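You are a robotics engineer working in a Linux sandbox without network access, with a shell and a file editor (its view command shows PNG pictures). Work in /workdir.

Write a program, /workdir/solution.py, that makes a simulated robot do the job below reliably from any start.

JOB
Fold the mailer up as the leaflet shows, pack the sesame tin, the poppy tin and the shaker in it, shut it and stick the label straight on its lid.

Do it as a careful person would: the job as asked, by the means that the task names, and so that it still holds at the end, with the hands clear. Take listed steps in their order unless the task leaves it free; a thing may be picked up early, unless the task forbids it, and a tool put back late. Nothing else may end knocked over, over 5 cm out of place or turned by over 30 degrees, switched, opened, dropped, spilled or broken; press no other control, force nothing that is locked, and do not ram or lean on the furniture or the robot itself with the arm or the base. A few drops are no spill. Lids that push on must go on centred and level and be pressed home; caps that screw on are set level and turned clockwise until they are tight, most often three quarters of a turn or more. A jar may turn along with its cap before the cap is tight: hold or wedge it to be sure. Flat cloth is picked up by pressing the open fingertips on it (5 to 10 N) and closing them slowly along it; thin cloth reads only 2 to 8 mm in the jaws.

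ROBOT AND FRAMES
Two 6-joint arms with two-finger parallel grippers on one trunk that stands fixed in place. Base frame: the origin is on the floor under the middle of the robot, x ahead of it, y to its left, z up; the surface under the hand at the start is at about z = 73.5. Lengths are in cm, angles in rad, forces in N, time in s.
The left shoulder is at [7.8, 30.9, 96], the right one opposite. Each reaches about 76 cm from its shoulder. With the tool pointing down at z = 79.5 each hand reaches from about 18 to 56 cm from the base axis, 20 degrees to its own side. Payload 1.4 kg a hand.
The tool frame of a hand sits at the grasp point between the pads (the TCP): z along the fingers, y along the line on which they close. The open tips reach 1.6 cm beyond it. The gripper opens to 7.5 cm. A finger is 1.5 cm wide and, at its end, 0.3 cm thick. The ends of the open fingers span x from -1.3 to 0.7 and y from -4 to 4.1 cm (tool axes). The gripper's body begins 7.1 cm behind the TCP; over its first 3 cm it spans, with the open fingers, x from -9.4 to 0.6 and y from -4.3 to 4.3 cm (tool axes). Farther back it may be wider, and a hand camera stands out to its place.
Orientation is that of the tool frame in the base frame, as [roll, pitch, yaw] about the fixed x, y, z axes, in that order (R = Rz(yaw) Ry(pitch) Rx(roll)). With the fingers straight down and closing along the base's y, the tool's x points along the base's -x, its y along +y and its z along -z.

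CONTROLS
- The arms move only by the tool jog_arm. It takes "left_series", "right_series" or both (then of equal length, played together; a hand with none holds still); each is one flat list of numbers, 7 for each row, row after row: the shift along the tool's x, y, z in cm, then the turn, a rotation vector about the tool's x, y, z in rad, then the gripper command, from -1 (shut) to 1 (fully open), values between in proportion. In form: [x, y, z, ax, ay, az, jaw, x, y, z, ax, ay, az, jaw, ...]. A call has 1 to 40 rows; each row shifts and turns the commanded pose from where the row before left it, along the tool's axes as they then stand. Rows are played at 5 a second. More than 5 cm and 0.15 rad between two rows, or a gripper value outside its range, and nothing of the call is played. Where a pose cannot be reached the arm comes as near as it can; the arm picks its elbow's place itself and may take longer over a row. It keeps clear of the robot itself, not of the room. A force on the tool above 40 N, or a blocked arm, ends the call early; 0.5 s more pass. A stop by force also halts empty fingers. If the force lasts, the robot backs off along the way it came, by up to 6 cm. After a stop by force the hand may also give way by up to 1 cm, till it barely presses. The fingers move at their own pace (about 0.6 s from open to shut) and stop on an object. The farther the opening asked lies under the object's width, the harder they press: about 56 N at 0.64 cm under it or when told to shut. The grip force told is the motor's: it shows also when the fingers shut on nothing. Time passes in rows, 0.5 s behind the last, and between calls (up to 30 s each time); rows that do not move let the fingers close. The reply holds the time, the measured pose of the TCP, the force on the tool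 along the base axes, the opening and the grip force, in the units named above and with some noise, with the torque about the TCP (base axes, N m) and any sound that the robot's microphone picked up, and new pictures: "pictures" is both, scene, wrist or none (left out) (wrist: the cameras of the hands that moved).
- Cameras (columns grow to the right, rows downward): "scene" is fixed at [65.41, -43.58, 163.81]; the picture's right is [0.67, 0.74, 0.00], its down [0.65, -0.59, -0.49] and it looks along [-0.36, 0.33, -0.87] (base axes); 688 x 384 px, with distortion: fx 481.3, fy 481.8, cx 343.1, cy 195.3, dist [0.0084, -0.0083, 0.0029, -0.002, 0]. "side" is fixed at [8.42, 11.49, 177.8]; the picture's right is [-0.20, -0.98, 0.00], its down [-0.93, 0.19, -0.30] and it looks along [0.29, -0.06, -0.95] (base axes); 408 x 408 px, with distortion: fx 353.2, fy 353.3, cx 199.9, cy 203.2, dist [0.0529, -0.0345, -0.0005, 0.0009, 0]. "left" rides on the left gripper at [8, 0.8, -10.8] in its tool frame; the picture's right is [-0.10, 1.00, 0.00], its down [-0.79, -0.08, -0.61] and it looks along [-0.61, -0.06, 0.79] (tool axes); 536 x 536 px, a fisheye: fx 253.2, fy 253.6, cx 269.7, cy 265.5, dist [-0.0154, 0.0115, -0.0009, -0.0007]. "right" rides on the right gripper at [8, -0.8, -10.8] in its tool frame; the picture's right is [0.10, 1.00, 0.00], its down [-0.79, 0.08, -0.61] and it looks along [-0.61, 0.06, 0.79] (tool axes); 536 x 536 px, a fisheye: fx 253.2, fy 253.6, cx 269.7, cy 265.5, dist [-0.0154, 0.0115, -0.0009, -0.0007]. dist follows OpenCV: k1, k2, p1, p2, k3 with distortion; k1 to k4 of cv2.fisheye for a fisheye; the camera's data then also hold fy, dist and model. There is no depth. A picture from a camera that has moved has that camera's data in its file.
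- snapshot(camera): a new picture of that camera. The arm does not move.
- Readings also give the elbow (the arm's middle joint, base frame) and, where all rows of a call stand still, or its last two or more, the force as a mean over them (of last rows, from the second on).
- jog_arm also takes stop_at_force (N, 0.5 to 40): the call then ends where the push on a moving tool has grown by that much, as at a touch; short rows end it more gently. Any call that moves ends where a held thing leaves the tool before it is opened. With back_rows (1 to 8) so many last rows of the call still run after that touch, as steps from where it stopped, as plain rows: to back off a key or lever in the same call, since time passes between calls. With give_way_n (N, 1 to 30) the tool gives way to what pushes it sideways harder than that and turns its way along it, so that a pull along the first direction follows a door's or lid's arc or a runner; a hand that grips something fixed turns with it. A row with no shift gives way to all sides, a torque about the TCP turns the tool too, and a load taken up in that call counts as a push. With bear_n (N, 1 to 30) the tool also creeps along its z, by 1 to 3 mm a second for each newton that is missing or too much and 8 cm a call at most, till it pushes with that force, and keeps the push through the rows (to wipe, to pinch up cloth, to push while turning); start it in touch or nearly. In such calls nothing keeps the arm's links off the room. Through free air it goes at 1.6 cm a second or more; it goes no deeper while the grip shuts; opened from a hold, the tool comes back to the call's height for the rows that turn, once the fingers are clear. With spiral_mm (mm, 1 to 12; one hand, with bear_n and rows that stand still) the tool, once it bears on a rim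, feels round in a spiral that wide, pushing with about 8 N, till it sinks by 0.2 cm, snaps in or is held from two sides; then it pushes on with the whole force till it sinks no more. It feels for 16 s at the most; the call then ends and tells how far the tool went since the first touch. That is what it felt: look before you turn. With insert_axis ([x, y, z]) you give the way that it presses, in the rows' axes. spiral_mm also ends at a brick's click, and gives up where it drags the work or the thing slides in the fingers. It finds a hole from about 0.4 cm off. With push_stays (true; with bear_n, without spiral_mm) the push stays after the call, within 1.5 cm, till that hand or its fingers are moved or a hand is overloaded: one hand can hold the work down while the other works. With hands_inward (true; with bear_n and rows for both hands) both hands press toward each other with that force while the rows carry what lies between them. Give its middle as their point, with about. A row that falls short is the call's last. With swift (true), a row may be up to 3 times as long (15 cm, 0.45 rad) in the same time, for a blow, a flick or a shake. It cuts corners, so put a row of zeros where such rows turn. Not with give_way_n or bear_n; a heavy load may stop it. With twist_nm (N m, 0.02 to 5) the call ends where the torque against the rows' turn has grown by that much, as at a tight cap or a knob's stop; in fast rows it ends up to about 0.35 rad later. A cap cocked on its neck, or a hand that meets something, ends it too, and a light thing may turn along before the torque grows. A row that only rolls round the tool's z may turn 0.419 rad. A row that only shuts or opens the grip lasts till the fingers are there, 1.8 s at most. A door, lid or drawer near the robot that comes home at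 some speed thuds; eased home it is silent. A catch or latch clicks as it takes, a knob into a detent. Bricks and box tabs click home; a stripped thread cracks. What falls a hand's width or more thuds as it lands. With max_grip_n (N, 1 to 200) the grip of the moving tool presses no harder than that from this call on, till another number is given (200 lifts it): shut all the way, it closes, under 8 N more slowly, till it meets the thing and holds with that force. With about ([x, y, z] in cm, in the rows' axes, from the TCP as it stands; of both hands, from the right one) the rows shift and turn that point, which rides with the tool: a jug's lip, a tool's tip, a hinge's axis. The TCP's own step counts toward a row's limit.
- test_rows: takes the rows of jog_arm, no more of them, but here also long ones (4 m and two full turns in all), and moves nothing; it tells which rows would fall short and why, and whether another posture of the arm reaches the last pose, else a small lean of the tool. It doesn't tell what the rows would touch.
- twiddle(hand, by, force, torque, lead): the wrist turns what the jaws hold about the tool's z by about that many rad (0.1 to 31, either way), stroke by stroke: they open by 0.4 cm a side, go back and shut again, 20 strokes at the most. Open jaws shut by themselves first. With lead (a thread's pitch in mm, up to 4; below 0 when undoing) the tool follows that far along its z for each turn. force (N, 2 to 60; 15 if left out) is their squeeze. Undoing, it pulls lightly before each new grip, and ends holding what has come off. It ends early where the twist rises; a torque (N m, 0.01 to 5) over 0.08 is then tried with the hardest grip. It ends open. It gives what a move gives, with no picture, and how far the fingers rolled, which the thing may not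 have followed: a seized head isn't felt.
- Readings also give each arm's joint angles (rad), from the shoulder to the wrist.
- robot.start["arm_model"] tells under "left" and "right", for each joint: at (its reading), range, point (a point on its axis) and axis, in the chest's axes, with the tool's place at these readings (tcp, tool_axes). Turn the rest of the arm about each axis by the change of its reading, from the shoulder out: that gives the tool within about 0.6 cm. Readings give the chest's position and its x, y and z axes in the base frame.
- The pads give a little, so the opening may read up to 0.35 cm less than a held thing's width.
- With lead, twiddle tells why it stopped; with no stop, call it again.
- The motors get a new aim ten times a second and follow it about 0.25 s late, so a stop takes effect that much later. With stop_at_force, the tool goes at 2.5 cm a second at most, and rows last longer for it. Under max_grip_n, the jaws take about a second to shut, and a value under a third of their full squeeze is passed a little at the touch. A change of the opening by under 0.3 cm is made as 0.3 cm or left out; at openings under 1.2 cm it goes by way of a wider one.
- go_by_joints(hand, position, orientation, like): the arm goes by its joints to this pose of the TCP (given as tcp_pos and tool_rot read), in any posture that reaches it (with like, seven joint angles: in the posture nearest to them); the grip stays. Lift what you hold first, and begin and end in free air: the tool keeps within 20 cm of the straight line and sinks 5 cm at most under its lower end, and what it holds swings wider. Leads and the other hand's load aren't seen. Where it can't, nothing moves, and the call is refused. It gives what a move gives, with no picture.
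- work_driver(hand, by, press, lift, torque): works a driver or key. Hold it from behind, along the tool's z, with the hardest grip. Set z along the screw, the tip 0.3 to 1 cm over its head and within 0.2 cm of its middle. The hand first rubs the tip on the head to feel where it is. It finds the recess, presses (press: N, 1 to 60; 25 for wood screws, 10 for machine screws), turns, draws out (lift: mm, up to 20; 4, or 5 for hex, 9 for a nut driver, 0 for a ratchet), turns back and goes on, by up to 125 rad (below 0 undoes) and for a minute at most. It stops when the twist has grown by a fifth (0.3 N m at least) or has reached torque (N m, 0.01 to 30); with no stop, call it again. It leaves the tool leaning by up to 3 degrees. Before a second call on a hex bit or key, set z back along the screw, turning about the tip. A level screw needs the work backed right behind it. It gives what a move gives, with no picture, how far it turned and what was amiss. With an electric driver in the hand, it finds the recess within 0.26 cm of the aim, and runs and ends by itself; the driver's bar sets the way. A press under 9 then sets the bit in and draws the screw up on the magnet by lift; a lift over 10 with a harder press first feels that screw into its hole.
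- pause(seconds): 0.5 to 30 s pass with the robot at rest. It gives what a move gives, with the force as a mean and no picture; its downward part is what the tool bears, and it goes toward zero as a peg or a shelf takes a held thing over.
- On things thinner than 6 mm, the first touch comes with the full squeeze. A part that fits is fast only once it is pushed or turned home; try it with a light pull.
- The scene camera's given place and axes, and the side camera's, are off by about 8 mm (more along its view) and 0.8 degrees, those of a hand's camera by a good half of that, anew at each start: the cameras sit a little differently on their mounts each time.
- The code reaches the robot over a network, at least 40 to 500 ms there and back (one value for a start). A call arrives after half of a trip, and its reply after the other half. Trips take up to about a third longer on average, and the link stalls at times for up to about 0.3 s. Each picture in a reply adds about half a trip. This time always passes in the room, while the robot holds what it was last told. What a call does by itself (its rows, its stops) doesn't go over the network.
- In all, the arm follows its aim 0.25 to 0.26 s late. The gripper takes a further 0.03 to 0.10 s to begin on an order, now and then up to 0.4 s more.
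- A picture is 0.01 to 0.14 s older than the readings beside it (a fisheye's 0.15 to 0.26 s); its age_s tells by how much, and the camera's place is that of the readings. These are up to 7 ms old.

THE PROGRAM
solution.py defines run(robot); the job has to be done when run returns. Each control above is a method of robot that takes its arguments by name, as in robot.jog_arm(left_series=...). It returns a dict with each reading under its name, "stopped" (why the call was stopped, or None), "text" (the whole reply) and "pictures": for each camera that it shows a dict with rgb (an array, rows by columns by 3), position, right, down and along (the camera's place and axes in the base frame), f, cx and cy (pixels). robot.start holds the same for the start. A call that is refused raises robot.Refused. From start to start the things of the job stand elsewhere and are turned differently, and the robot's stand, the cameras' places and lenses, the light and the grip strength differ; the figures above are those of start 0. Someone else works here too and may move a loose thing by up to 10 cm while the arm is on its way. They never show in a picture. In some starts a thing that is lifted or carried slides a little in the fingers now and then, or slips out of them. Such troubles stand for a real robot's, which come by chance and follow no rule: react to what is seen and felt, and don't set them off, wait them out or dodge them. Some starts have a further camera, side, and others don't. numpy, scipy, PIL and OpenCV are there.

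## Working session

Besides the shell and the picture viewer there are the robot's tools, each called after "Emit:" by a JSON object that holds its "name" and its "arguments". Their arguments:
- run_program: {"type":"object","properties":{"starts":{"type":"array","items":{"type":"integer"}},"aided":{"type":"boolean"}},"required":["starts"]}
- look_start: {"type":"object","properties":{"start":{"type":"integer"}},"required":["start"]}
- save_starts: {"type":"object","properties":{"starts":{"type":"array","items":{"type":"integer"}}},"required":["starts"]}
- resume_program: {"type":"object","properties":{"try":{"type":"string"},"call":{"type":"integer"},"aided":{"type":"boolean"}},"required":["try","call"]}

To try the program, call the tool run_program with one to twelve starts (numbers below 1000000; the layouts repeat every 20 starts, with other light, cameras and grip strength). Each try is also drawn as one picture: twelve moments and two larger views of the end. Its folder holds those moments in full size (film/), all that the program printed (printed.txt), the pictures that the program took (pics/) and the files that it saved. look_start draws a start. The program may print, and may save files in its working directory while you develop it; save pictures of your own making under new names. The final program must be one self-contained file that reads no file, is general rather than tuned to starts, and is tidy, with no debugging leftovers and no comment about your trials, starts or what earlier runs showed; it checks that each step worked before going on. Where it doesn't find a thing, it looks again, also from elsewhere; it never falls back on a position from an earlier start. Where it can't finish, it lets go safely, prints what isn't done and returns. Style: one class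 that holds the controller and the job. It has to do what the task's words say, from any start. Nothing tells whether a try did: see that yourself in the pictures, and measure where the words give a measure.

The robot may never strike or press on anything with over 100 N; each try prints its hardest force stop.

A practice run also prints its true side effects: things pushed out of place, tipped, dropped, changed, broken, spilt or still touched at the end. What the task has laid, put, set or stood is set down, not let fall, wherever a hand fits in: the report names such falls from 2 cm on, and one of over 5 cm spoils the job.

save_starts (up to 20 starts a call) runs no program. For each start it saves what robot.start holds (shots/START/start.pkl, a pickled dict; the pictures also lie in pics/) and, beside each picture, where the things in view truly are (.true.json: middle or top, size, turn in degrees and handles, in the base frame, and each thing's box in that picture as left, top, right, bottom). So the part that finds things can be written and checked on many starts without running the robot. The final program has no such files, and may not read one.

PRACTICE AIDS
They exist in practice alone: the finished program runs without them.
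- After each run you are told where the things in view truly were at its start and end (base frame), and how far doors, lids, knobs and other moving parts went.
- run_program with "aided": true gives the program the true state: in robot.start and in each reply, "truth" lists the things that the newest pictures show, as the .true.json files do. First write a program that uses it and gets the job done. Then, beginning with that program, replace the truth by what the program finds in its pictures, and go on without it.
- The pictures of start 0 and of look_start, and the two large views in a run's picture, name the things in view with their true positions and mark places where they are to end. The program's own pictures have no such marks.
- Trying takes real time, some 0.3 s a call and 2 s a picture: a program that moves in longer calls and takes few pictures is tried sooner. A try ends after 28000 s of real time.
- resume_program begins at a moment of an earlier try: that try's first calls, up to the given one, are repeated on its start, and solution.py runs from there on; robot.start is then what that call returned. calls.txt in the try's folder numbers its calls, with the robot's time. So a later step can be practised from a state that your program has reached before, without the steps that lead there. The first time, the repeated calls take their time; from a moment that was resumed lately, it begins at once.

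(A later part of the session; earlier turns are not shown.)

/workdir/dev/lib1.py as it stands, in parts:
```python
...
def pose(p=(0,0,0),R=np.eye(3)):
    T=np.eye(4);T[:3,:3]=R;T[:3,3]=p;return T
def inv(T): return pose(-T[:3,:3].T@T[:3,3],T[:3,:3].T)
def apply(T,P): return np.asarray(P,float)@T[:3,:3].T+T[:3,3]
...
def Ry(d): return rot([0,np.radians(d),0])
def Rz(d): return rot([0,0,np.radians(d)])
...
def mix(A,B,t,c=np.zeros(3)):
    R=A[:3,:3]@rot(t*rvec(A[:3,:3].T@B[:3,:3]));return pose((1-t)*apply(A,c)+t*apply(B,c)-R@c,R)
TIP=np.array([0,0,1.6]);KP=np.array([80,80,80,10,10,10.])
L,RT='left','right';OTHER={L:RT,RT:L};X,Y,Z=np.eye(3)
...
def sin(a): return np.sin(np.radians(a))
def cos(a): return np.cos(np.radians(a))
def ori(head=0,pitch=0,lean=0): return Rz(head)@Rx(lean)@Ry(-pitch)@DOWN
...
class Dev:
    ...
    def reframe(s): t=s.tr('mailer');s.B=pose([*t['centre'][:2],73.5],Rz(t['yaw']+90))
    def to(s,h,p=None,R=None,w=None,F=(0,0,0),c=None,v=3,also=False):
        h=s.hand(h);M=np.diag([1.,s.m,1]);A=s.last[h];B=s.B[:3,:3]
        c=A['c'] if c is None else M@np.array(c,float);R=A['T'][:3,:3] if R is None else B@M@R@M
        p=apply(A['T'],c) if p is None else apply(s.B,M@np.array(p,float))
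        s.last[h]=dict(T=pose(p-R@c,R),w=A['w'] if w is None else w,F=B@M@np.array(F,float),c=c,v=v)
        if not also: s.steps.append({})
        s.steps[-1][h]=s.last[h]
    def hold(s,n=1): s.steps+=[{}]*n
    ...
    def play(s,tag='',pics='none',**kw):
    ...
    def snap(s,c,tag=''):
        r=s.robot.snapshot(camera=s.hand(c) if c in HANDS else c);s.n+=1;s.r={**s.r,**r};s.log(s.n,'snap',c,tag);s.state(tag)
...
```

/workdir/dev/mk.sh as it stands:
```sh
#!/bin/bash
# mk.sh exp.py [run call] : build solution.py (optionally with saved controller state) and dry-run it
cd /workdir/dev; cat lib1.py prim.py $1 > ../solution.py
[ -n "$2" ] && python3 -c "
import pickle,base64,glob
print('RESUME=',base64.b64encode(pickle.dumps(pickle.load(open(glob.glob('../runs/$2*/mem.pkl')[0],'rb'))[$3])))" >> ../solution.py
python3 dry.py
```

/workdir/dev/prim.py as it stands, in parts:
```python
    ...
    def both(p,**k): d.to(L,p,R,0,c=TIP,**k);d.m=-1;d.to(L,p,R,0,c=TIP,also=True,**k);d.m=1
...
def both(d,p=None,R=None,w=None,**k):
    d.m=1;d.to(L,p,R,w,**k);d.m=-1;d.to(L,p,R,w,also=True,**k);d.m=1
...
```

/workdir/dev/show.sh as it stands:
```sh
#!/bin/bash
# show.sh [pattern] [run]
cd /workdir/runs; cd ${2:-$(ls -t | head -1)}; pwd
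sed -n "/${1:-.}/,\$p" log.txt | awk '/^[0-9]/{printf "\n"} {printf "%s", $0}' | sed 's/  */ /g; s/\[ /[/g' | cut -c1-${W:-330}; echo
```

```bash
cd /workdir/dev
cat > e24.py <<'E'
def turn(d,to):
    R=ori(-90,25);both(d,[0,14,9],R,6,c=TIP);both(d,[0,13,3]);both(d,[0,11.4,3],F=-4*Y,v=.7);d.play('clamp')
    A=d.B;B=pose([*to[:2],73.5],Rz(to[2]))
    for t in(.25,.5,.75,1): d.B=mix(A,B,t);both(d,[0,11.4,3],R,F=-4*Y,v=1)
    both(d,[0,13.5,3]);both(d,[0,15,12]);d.play('turn','both');d.reframe()
def job(d):
    d.bad=2;d.reframe();turn(d,(44,6,35));BB=d.B;d.to(L,[2,10,13],ori(-80,20),0)
    d.B=pose([48.3,-29.9,81],Rz(-12));lean=45;R=Ry(-lean)@ori(90,-10);c=[0,2,1.6]
    d.to(RT,[-7,0,6],R,4,c=c);d.to(RT,[-6.5,0,-1.2]);d.to(RT,[-4,0,-1.2],v=.6);d.to(RT,[-3,0,.5],v=.4);d.play('at','both');d.to(RT,[-3,0,.6],w=2,c=[0,1,1.6]);d.to(RT,[-3,0,.8],w=0,c=TIP);d.hold(2);d.play('pinch','both')
    d.to(RT,[-2.6,0,3],v=.5);d.to(RT,[-.5,0,6],v=.5);d.to(RT,[-.5,0,9],v=.7);d.B=BB;a=96-lean;l=7.8
    at=lambda a,up=0,**k:d.to(RT,[4.65-l*cos(a),-2.3,5.85+l*sin(a)+up],R,**k)
    at(a,3);d.play('carry','both');d.snap('left');at(a,.6,v=.6);at(a,-.2,v=.2);d.play('touch','both')
    for a in(40,30,20,12): at(a,v=.4)
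    d.play('lay','both');Rl=ori(-70,15)
    def dab(u,v,w): d.to(L,[u,v-2.3,7.3],Rl,w,c=TIP);d.to(L,[u,v-2.3,6],v=.7);d.to(L,F=-7*Z);d.hold()
    dab(3.3,0,0);d.to(L);d.to(L,[3.3,-2.3,7.3]);dab(1,0,0);d.play('press','both')
    d.to(RT,apply(inv(d.B)@d.last[RT]['T'],TIP),w=1.5,c=[0,.75,1.6]);d.hold(2);d.play('open','both');d.to(RT,[-7,-2.3,7.2],v=.4);d.play('pull','both');d.to(RT,[-8,-12,14],ori(45,15));d.to(L);d.to(L,[1,-2.3,7.3]);d.to(L,[2,8,13]);d.play('free','both')
E
cat > lv.py <<'E'
import pickle,glob,cv2,numpy as np
K=pickle.load(open(sorted(glob.glob('../runs/*/keep.pkl'))[-1],'rb'));A=[];B=[]
for n,tag,r,c in K:
    print(n,tag,[[t[k] for k in('centre','yaw','tilt','foot_top_z')] for t in r['truth'] if t['name']=='label'],r.get('heard'))
    P=r['pictures']
    if 'right' in P and 'scene' in P: A.append(cv2.resize(P['right']['rgb'][140:400,138:398],(220,220)));B.append(cv2.resize(P['scene']['rgb'][110:270,270:430],(220,220)))
cv2.imwrite('v.png',np.vstack([np.hstack(A[-7:]),np.hstack(B[-7:])])[...,::-1])
E
./mk.sh e24.py 056 99
```

```text
101 turn t 9  LIMIT right [ 0.4  1.3  0.2  1.7  1.1 -1.8]
102 at t 15  LIMIT right [ 0.4  1.3  0.2  1.7  1.1 -1.8]
104 carry body-body:0.4
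106 touch body-body:0.9
108 press body-finger:0.8
109 open finger-finger:0.3 body-finger:0.4
110 pull finger-finger:0.6 body-finger:0.3
111 free body-finger:0.9 wrist-finger:1.2 wrist-body:0.5 wrist-wrist:1.2
calls 12 time 41
```

```bash
cd /workdir/dev; sed -i 's/R=ori(-90,25);/R=Ry(-12)@ori(-90,30);/; s/both(d,\[0,15,12\])/both(d,[-3,15,9])/; s/ori(-80,20)/ori(-105,25)/; s/Rl=ori(-70,15)/Rl=ori(-110,25)/; s/d.to(L,\[2,10,13\]/d.to(L,[5,12,11]/; s/d.to(RT,\[-8,-12,14\],ori(45,15))/d.to(RT,[-10,-14,12],ori(45,30))/' e24.py; ./mk.sh e24.py 056 99
```

```text
104 carry body-body:0.7
108 press finger-finger:1.2
109 open finger-finger:0.2 body-finger:0.4
110 pull finger-finger:0.1 body-finger:0.7
111 free body-finger:0.2
calls 12 time 41
```

Emit:
{"name": "resume_program", "arguments": {"try": "056_start16", "call": 99, "aided": true}}

```text
start 16: the program crashed; ended at 409 s after 0 calls; force stops 0; side effects: none; picture: runs/058_start16/film.png
truly, at the start (base frame, cm): mailer middle [28.3, -1.7, 73.6], turned -89.0 degrees; sesame tin middle [66.3, 25.2, 74.7], turned -146.0 degrees; mailer inside top [28.7, -1.7, 73.8], turned -89.0 degrees; poppy tin middle [54.9, 18.0, 74.7], turned -46.0 degrees; shaker middle [45.6, 27.9, 75.2], turned 151.0 degrees; label middle [48.3, -29.9, 81.0], turned -102.0 degrees; mailer left inner wall middle [27.8, 18.5, 73.6], turned to 0.0 degrees (shut 90.0, open 0.0); mailer left wall top middle [27.9, 15.3, 73.6], turned to 0.0 degrees (shut 90.0, open 0.0); mailer left back ear middle [36.4, 11.5, 73.6], turned to 0.0 degrees (shut 90.0, open 0.0); mailer left outer wall middle [28.0, 12.1, 73.6], turned to 0.0 degrees (shut 90.0, open 0.0); mailer left lid wing middle [45.0, 10.5, 73.6], turned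 to 0.0 degrees (shut 90.0, open 0.0); mailer right outer wall middle [28.6, -15.4, 73.6], turned to 0.0 degrees (shut 90.0, open 0.0); mailer right front ear middle [20.2, -14.9, 73.6], turned to -0.0 degrees (shut 90.0, open 0.0); mailer front wall middle [19.8, -1.9, 73.6], turned to -0.0 degrees (shut 90.0, open 0.0); mailer right wall top middle [28.7, -18.7, 73.6], turned to 0.0 degrees (shut 90.0, open 0.0); mailer left front ear middle [19.6, 11.1, 73.6], turned to -0.0 degrees (shut 90.0, open 0.0)
truly, at the end (base frame, cm): label middle [48.3, -29.9, 81.0], turned -102.0 degrees; mailer right wall top middle [41.2, -4.2, 79.5], turned to 85.8 degrees (shut 90.0, open 0.0); mailer left wall top middle [38.9, 16.8, 79.5], turned to 84.4 degrees (shut 90.0, open 0.0); mailer right front ear middle [38.0, -4.5, 76.5], turned to 89.5 degrees (shut 90.0, open 0.0); mailer left outer wall middle [38.9, 17.1, 76.6], turned to 89.5 degrees (shut 90.0, open 0.0); mailer right outer wall middle [41.2, -4.5, 76.6], turned to 89.5 degrees (shut 90.0, open 0.0); mailer left inner wall middle [39.0, 16.4, 76.7], turned to 94.9 degrees (shut 90.0, open 0.0); mailer right inner wall middle [41.1, -3.8, 76.6], turned to 93.4 degrees (shut 90.0, open 0.0); mailer right lid wing middle [41.1, -3.0, 77.1], turned to 99.5 degrees (shut 90.0, open 0.0); mailer left lid wing middle [39.1, 15.5, 77.1], turned to 103.2 degrees (shut 90.0, open 0.0); mailer lid middle [40.1, 6.3, 79.2], turned to 91.2 degrees (shut 90.0, open 0.0); mailer front wall middle [34.4, 5.7, 76.5], turned to 89.2 degrees (shut 90.0, open 0.0); mailer tuck flap middle [34.7, 5.7, 76.4], turned to 88.3 degrees (shut 90.0, open 0.0); mailer back wall middle [45.6, 6.9, 76.6], turned to 91.2 degrees (shut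 90.0, open 0.0); label feeder middle [52.0, -30.7, 77.2], turned -102.0 degrees; leaflet middle [77.0, -12.9, 86.8], turned -92.0 degrees
truly, parts that move: mailer left inner wall turns from 90 (shut) to 0 (open) degrees: 0 at the start, 0 to 94.9 on the way, 94.9 at the end; mailer left wall top turns from 90 (shut) to 0 (open) degrees: 0 at the start, 0 to 84.4 on the way, 84.4 at the end; mailer left back ear turns from 90 (shut) to 0 (open) degrees: 0 at the start, 0 to 0 on the way, 0 at the end; mailer left outer wall turns from 90 (shut) to 0 (open) degrees: 0 at the start, 0 to 89.5 on the way, 89.5 at the end; mailer left lid wing turns from 90 (shut) to 0 (open) degrees: 0 at the start, 0 to 103.2 on the way, 103.2 at the end; mailer right outer wall turns from 90 (shut) to 0 (open) degrees: 0 at the start, 0 to 89.5 on the way, 89.5 at the end; mailer right front ear turns from 90 (shut) to 0 (open) degrees: -0 at the start, -0 to 89.5 on the way, 89.5 at the end; mailer front wall turns from 90 (shut) to 0 (open) degrees: -0 at the start, -0 to 89.2 on the way, 89.2 at the end
Traceback (most recent call last):
  File "solution.py", line 126, in run
    try: job(d)
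         ~~~^^^
  File "solution.py", line 186, in job
    d.bad=2;d.reframe();turn(d,(44,6,35));BB=d.B;d.to(L,[5,12,11],ori(-105,25),0)
            ~~~~~~~~~^^
  File "solution.py", line 61, in reframe
    def reframe(s): t=s.tr('mailer');s.B=pose([*t['centre'][:2],73.5],Rz(t['yaw']+90))
                      ~~~~^^^^^^^^^^
  File "solution.py", line 60, in tr
    def tr(s,n): return [t for t in s.r['truth'] if t['name']==n][0]
                        ~~~~~~~~~~~~~~~~~~~~~~~~~~~~~~~~~~~~~~~~~^^^
IndexError: list index out of range
```

```bash
cd /workdir/dev; ./show.sh; python3 lv.py
```

```text
/workdir/runs/058_start16
Traceback (most recent call last):
  File "/workdir/dev/lv.py", line 7, in <module>
    cv2.imwrite('v.png',np.vstack([np.hstack(A[-7:]),np.hstack(B[-7:])])[...,::-1])
                                   ~~~~~~~~~^^^^^^^^
ValueError: need at least one array to concatenate
```

View /workdir/dev/v.png

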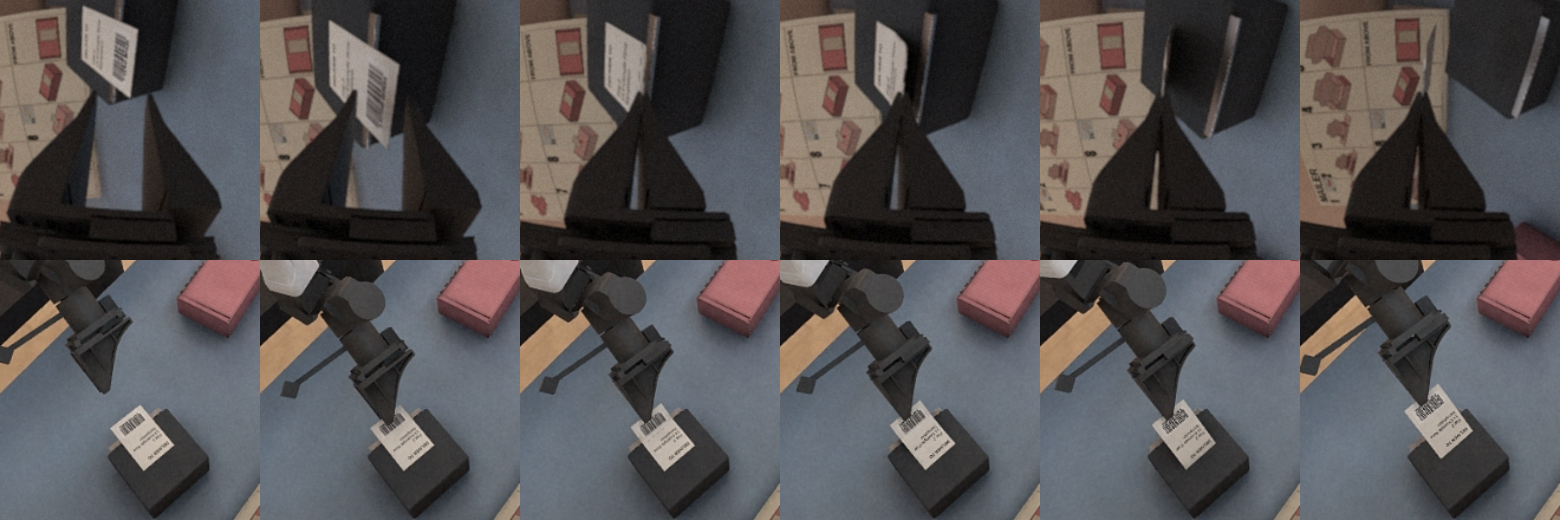

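```bash
cd /workdir/dev; sed -i "s/def reframe(s): t=s.tr('mailer');/def reframe(s): t=([t for t in s.r['truth'] if t['name']=='mailer'] or [s.tr('mailer lid')])[0];t={'yaw':np.degrees(np.arctan2(*np.subtract(s.tr('mailer right wall top')['centre'],s.tr('mailer left wall top')['centre'])[1::-1])),**t} if 'yaw' not in t else t;/" lib1.py; sed -i 's/ori(-105,25)/ori(-100,45)/; s/Rl=ori(-110,25)/Rl=ori(-100,45)/; s/dab(1,0,0)/dab(1.6,.7,0)/; s/dab(3.3,0,0)/dab(3.6,0,0)/; s/d.to(L,\[5,12,11\]/d.to(L,[4,12,11]/' e24.py; ./mk.sh e24.py 056 99; python3 -c "
import pickle
print([t for t in pickle.load(open('../runs/056_start16/keep.pkl','rb'))[-1][2]['truth'] if t['name']=='mailer lid'])"
```

```text
109 open finger-finger:0.4 body-finger:0.3 body-body:0.6
110 pull finger-finger:0.9 body-finger:0.7 body-body:1.2
calls 12 time 41
[{'name': 'mailer lid', 'centre': [40.1, 6.3, 79.2], 'moves': 'turns', 'axis': [0.11, -0.99, 0.0], 'pivot': [45.5, 6.9, 79.4], 'now': 91.2, 'shut_open': [90.0, 0.0]}]
```

Emit:
{"name": "resume_program", "arguments": {"try": "056_start16", "call": 99, "aided": true}}

```text
start 16: the program ran to its end; ended at 450 s after 12 calls; force stops 0; side effects: none; picture: runs/059_start16/film.png
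truly, at the start (base frame, cm): mailer middle [28.3, -1.7, 73.6], turned -89.0 degrees; sesame tin middle [66.3, 25.2, 74.7], turned -146.0 degrees; mailer inside top [28.7, -1.7, 73.8], turned -89.0 degrees; poppy tin middle [54.9, 18.0, 74.7], turned -46.0 degrees; shaker middle [45.6, 27.9, 75.2], turned 151.0 degrees; label middle [48.3, -29.9, 81.0], turned -102.0 degrees; mailer left inner wall middle [27.8, 18.5, 73.6], turned to 0.0 degrees (shut 90.0, open 0.0); mailer left wall top middle [27.9, 15.3, 73.6], turned to 0.0 degrees (shut 90.0, open 0.0); mailer left back ear middle [36.4, 11.5, 73.6], turned to 0.0 degrees (shut 90.0, open 0.0); mailer left outer wall middle [28.0, 12.1, 73.6], turned to 0.0 degrees (shut 90.0, open 0.0); mailer left lid wing middle [45.0, 10.5, 73.6], turned to 0.0 degrees (shut 90.0, open 0.0); mailer right outer wall middle [28.6, -15.4, 73.6], turned to 0.0 degrees (shut 90.0, open 0.0); mailer right front ear middle [20.2, -14.9, 73.6], turned to -0.0 degrees (shut 90.0, open 0.0); mailer front wall middle [19.8, -1.9, 73.6], turned to -0.0 degrees (shut 90.0, open 0.0); mailer right wall top middle [28.7, -18.7, 73.6], turned to 0.0 degrees (shut 90.0, open 0.0); mailer left front ear middle [19.6, 11.1, 73.6], turned to -0.0 degrees (shut 90.0, open 0.0)
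truly, at the end (base frame, cm): mailer middle [44.2, 5.8, 73.6], turned -58.0 degrees; label middle [45.1, 3.4, 79.4], turned -58.0 degrees; mailer left wall top middle [38.6, 14.7, 79.5], turned to 84.4 degrees (shut 90.0, open 0.0); mailer left lid wing middle [39.3, 13.6, 77.2], turned to 103.2 degrees (shut 90.0, open 0.0); mailer left inner wall middle [38.8, 14.4, 76.7], turned to 94.8 degrees (shut 90.0, open 0.0); mailer left outer wall middle [38.4, 15.0, 76.6], turned to 89.5 degrees (shut 90.0, open 0.0); mailer lid middle [44.3, 5.9, 79.2], turned to 91.2 degrees (shut 90.0, open 0.0); mailer right wall top middle [49.9, -3.0, 79.5], turned to 85.8 degrees (shut 90.0, open 0.0); mailer back wall middle [49.0, 8.8, 76.6], turned to 91.1 degrees (shut 90.0, open 0.0); mailer right outer wall middle [50.1, -3.3, 76.6], turned to 89.5 degrees (shut 90.0, open 0.0); mailer right lid wing middle [49.3, -2.0, 77.1], turned to 99.5 degrees (shut 90.0, open 0.0); mailer right inner wall middle [49.7, -2.7, 76.6], turned to 93.4 degrees (shut 90.0, open 0.0); mailer front wall middle [39.5, 2.8, 76.5], turned to 89.3 degrees (shut 90.0, open 0.0); label feeder middle [52.0, -30.7, 77.2], turned -102.0 degrees; leaflet middle [77.0, -12.9, 86.8], turned -92.0 degrees
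truly, parts that move: mailer left inner wall turns from 90 (shut) to 0 (open) degrees: 0 at the start, 0 to 94.9 on the way, 94.8 at the end; mailer left wall top turns from 90 (shut) to 0 (open) degrees: 0 at the start, 0 to 84.4 on the way, 84.4 at the end; mailer left back ear turns from 90 (shut) to 0 (open) degrees: 0 at the start, 0 to 89.5 on the way, 89.5 at the end; mailer left outer wall turns from 90 (shut) to 0 (open) degrees: 0 at the start, 0 to 90.5 on the way, 89.5 at the end; mailer left lid wing turns from 90 (shut) to 0 (open) degrees: 0 at the start, 0 to 103.2 on the way, 103.2 at the end; mailer right outer wall turns from 90 (shut) to 0 (open) degrees: 0 at the start, 0 to 90.5 on the way, 89.5 at the end; mailer right front ear turns from 90 (shut) to 0 (open) degrees: -0 at the start, -0 to 91 on the way, 89.6 at the end; mailer front wall turns from 90 (shut) to 0 (open) degrees: -0 at the start, -0 to 89.3 on the way, 89.3 at the end
```

```bash
cd /workdir/dev; ./show.sh; python3 lv.py
```

```text
/workdir/runs/059_start16

100 clamp t 414 l [-0.3 11.9 3. ] e [-0.3 0.5 -0. ] F [-4 8 6] w 6.0 r [-0.2 -11.9 3.2] e [-0.2 -0.5 0.2] F [-3 -11 2] w 6.1 RFE=91 RIW=94
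101 turn t 418 l [-3.2 15.1 8.7] e [-0.2 0.1 -0.3] F [4 -1 -2] w 6.0 r [-3.3 -14.8 8.7] e [-0.3 0.2 -0.3] F [12 5 -2] w 6.1 M=[44.4,5.9,73.6]33/0 RIW=93
102 at t 424 l [-16.9 45.3 3.4] e [-0. -0.2 -0.1] F [-2 -1 0] w 0.0 r [-3.7 -0.2 0.1] e [-0.7 -0.2 -0.4] F [2 3 -1] w 3.9 
103 pinch t 426 r [-2.6 0. 1.3] e [0.4 0. 0.5] F [3 0 0] w 0.0 
104 carry t 432 r [-0.5 -2.4 14.8] e [-0.3 -0.1 -0.1] F [-4 -5 0] w 0.0 
105 snap left 
106 touch t 435 r [-0.5 -2.5 11.4] e [-0.3 -0.2 -0.3] F [0 0 4] w 0.0 RFE=90
107 lay t 438 r [-3.1 -2.3 7.5] e [-0.2 -0. 0. ] F [2 0 1] w 0.0 M=[44.4,5.8,73.6]33/0
108 press t 442 l [1.1 -1.8 6.2] e [-0.5 -0.2 0.2] F [-2 0 8] w 0.0 
109 open t 443 r [-3.2 -2.3 7.4] e [-0.2 -0. -0.1] F [-2 -1 0] w 1.5 
110 pull t 446 r [-7.4 -2.5 7. ] e [-0.4 -0.2 -0.2] F [2 3 -1] w 1.5 
111 free t 450 l [1.9 8. 12.8] e [-0.1 -0. -0.2] F [3 -1 -2] w 0.0 r [-10.2 -14.1 12.1] e [-0.2 -0.1 0.1] F [-1 -1 0] w 1.5 M=[44.2,5.8,73.6]32/0

100 clamp [[[48.3, -29.9, 81.0], -102.0, 0, [80.9, 81.1]]] None
101 turn [[[48.3, -29.9, 81.0], -102.0, 0, [80.9, 81.1]]] None
102 at [[[48.3, -29.9, 81.4], -102.0, 0, [81.0, 81.7]]] None
103 pinch [[[48.6, -30.0, 82.2], -102.0, 3, [81.0, 83.3]]] None
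104 carry [[[46.9, 4.6, 85.6], -57.0, 50, [82.2, 89.1]]] None
105  [[[46.8, 4.6, 85.6], -57.0, 51, [82.2, 89.1]]] None
106 touch [[[47.2, 4.8, 82.6], -57.0, 42, [79.6, 85.7]]] None
107 lay [[[45.6, 3.6, 80.6], -57.0, 1, [79.5, 81.8]]] None
108 press [[[45.5, 3.6, 80.5], -58.0, 1, [79.4, 81.6]]] None
109 open [[[45.5, 3.6, 80.5], -58.0, 1, [79.4, 81.6]]] None
110 pull [[[45.1, 3.4, 79.4], -58.0, 1, [79.2, 79.6]]] None
111 free [[[45.1, 3.4, 79.4], -58.0, 2, [79.2, 79.6]]] None
```

View /workdir/dev/v.png

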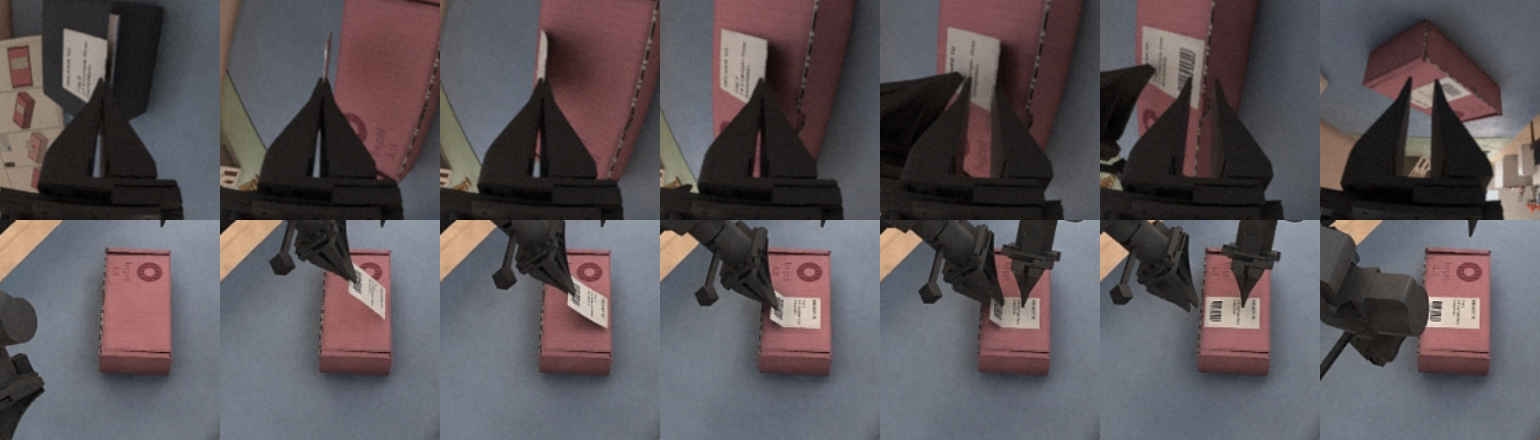

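```bash
cd /workdir; ls dev; ls runs | tail -70 | tr '\n' ' '
```

```text
ba.py
cam.py
dry.py
e1.py
e10.py
e11.py
e12.py
e13.py
e14.py
e15.py
e16.py
e17.py
e18.py
e19.py
e2.py
e20.py
e21.py
e22.py
e23.py
e24.py
e3.py
e4.py
e5.py
e6.py
e7.py
e8.py
e9.py
f1.py
f2.py
f3.py
fitflat.py
flat.pkl
flat2.pkl
fr.py
fr2.py
gshape.py
kc.py
kin.py
kp.py
lay.py
lay2.py
lib0.py
lib1.py
lv.py
mk.sh
mont.py
pf.py
prim.py
pv.py
pv2.py
rect.py
show.sh
t1.py
t2.py
t3.py
top.py
truth.py
v.png
v2.png
v_left.png
v_right.png
v_scene.png
v_side.png
002_start0 003_start16 003_start5 004_start16 005_start16 006_start16 007_start16 008_start16 009_start16 010_start16 011_start16 012_start16 013_start16 014_start16 015_start16 016_start16 017_start16 018_start16 019_start16 020_start16 021_start16 022_start16 023_start16 024_start16 025_start16 026_start16 027_start16 028_start16 029_start16 030_start16 031_start16 032_start16 033_start16 034_start16 035_start16 036_start16 037_start16 038_start16 039_start16 040_start16 041_start16 042_start16 043_start16 044_start16 045_start16 046_start16 047_start16 048_start16 049_start16 050_start16 051_start16 052_start16 053_start16 054_start16 055_start16 056_start16 057_start16 058_start16 059_start16 
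```

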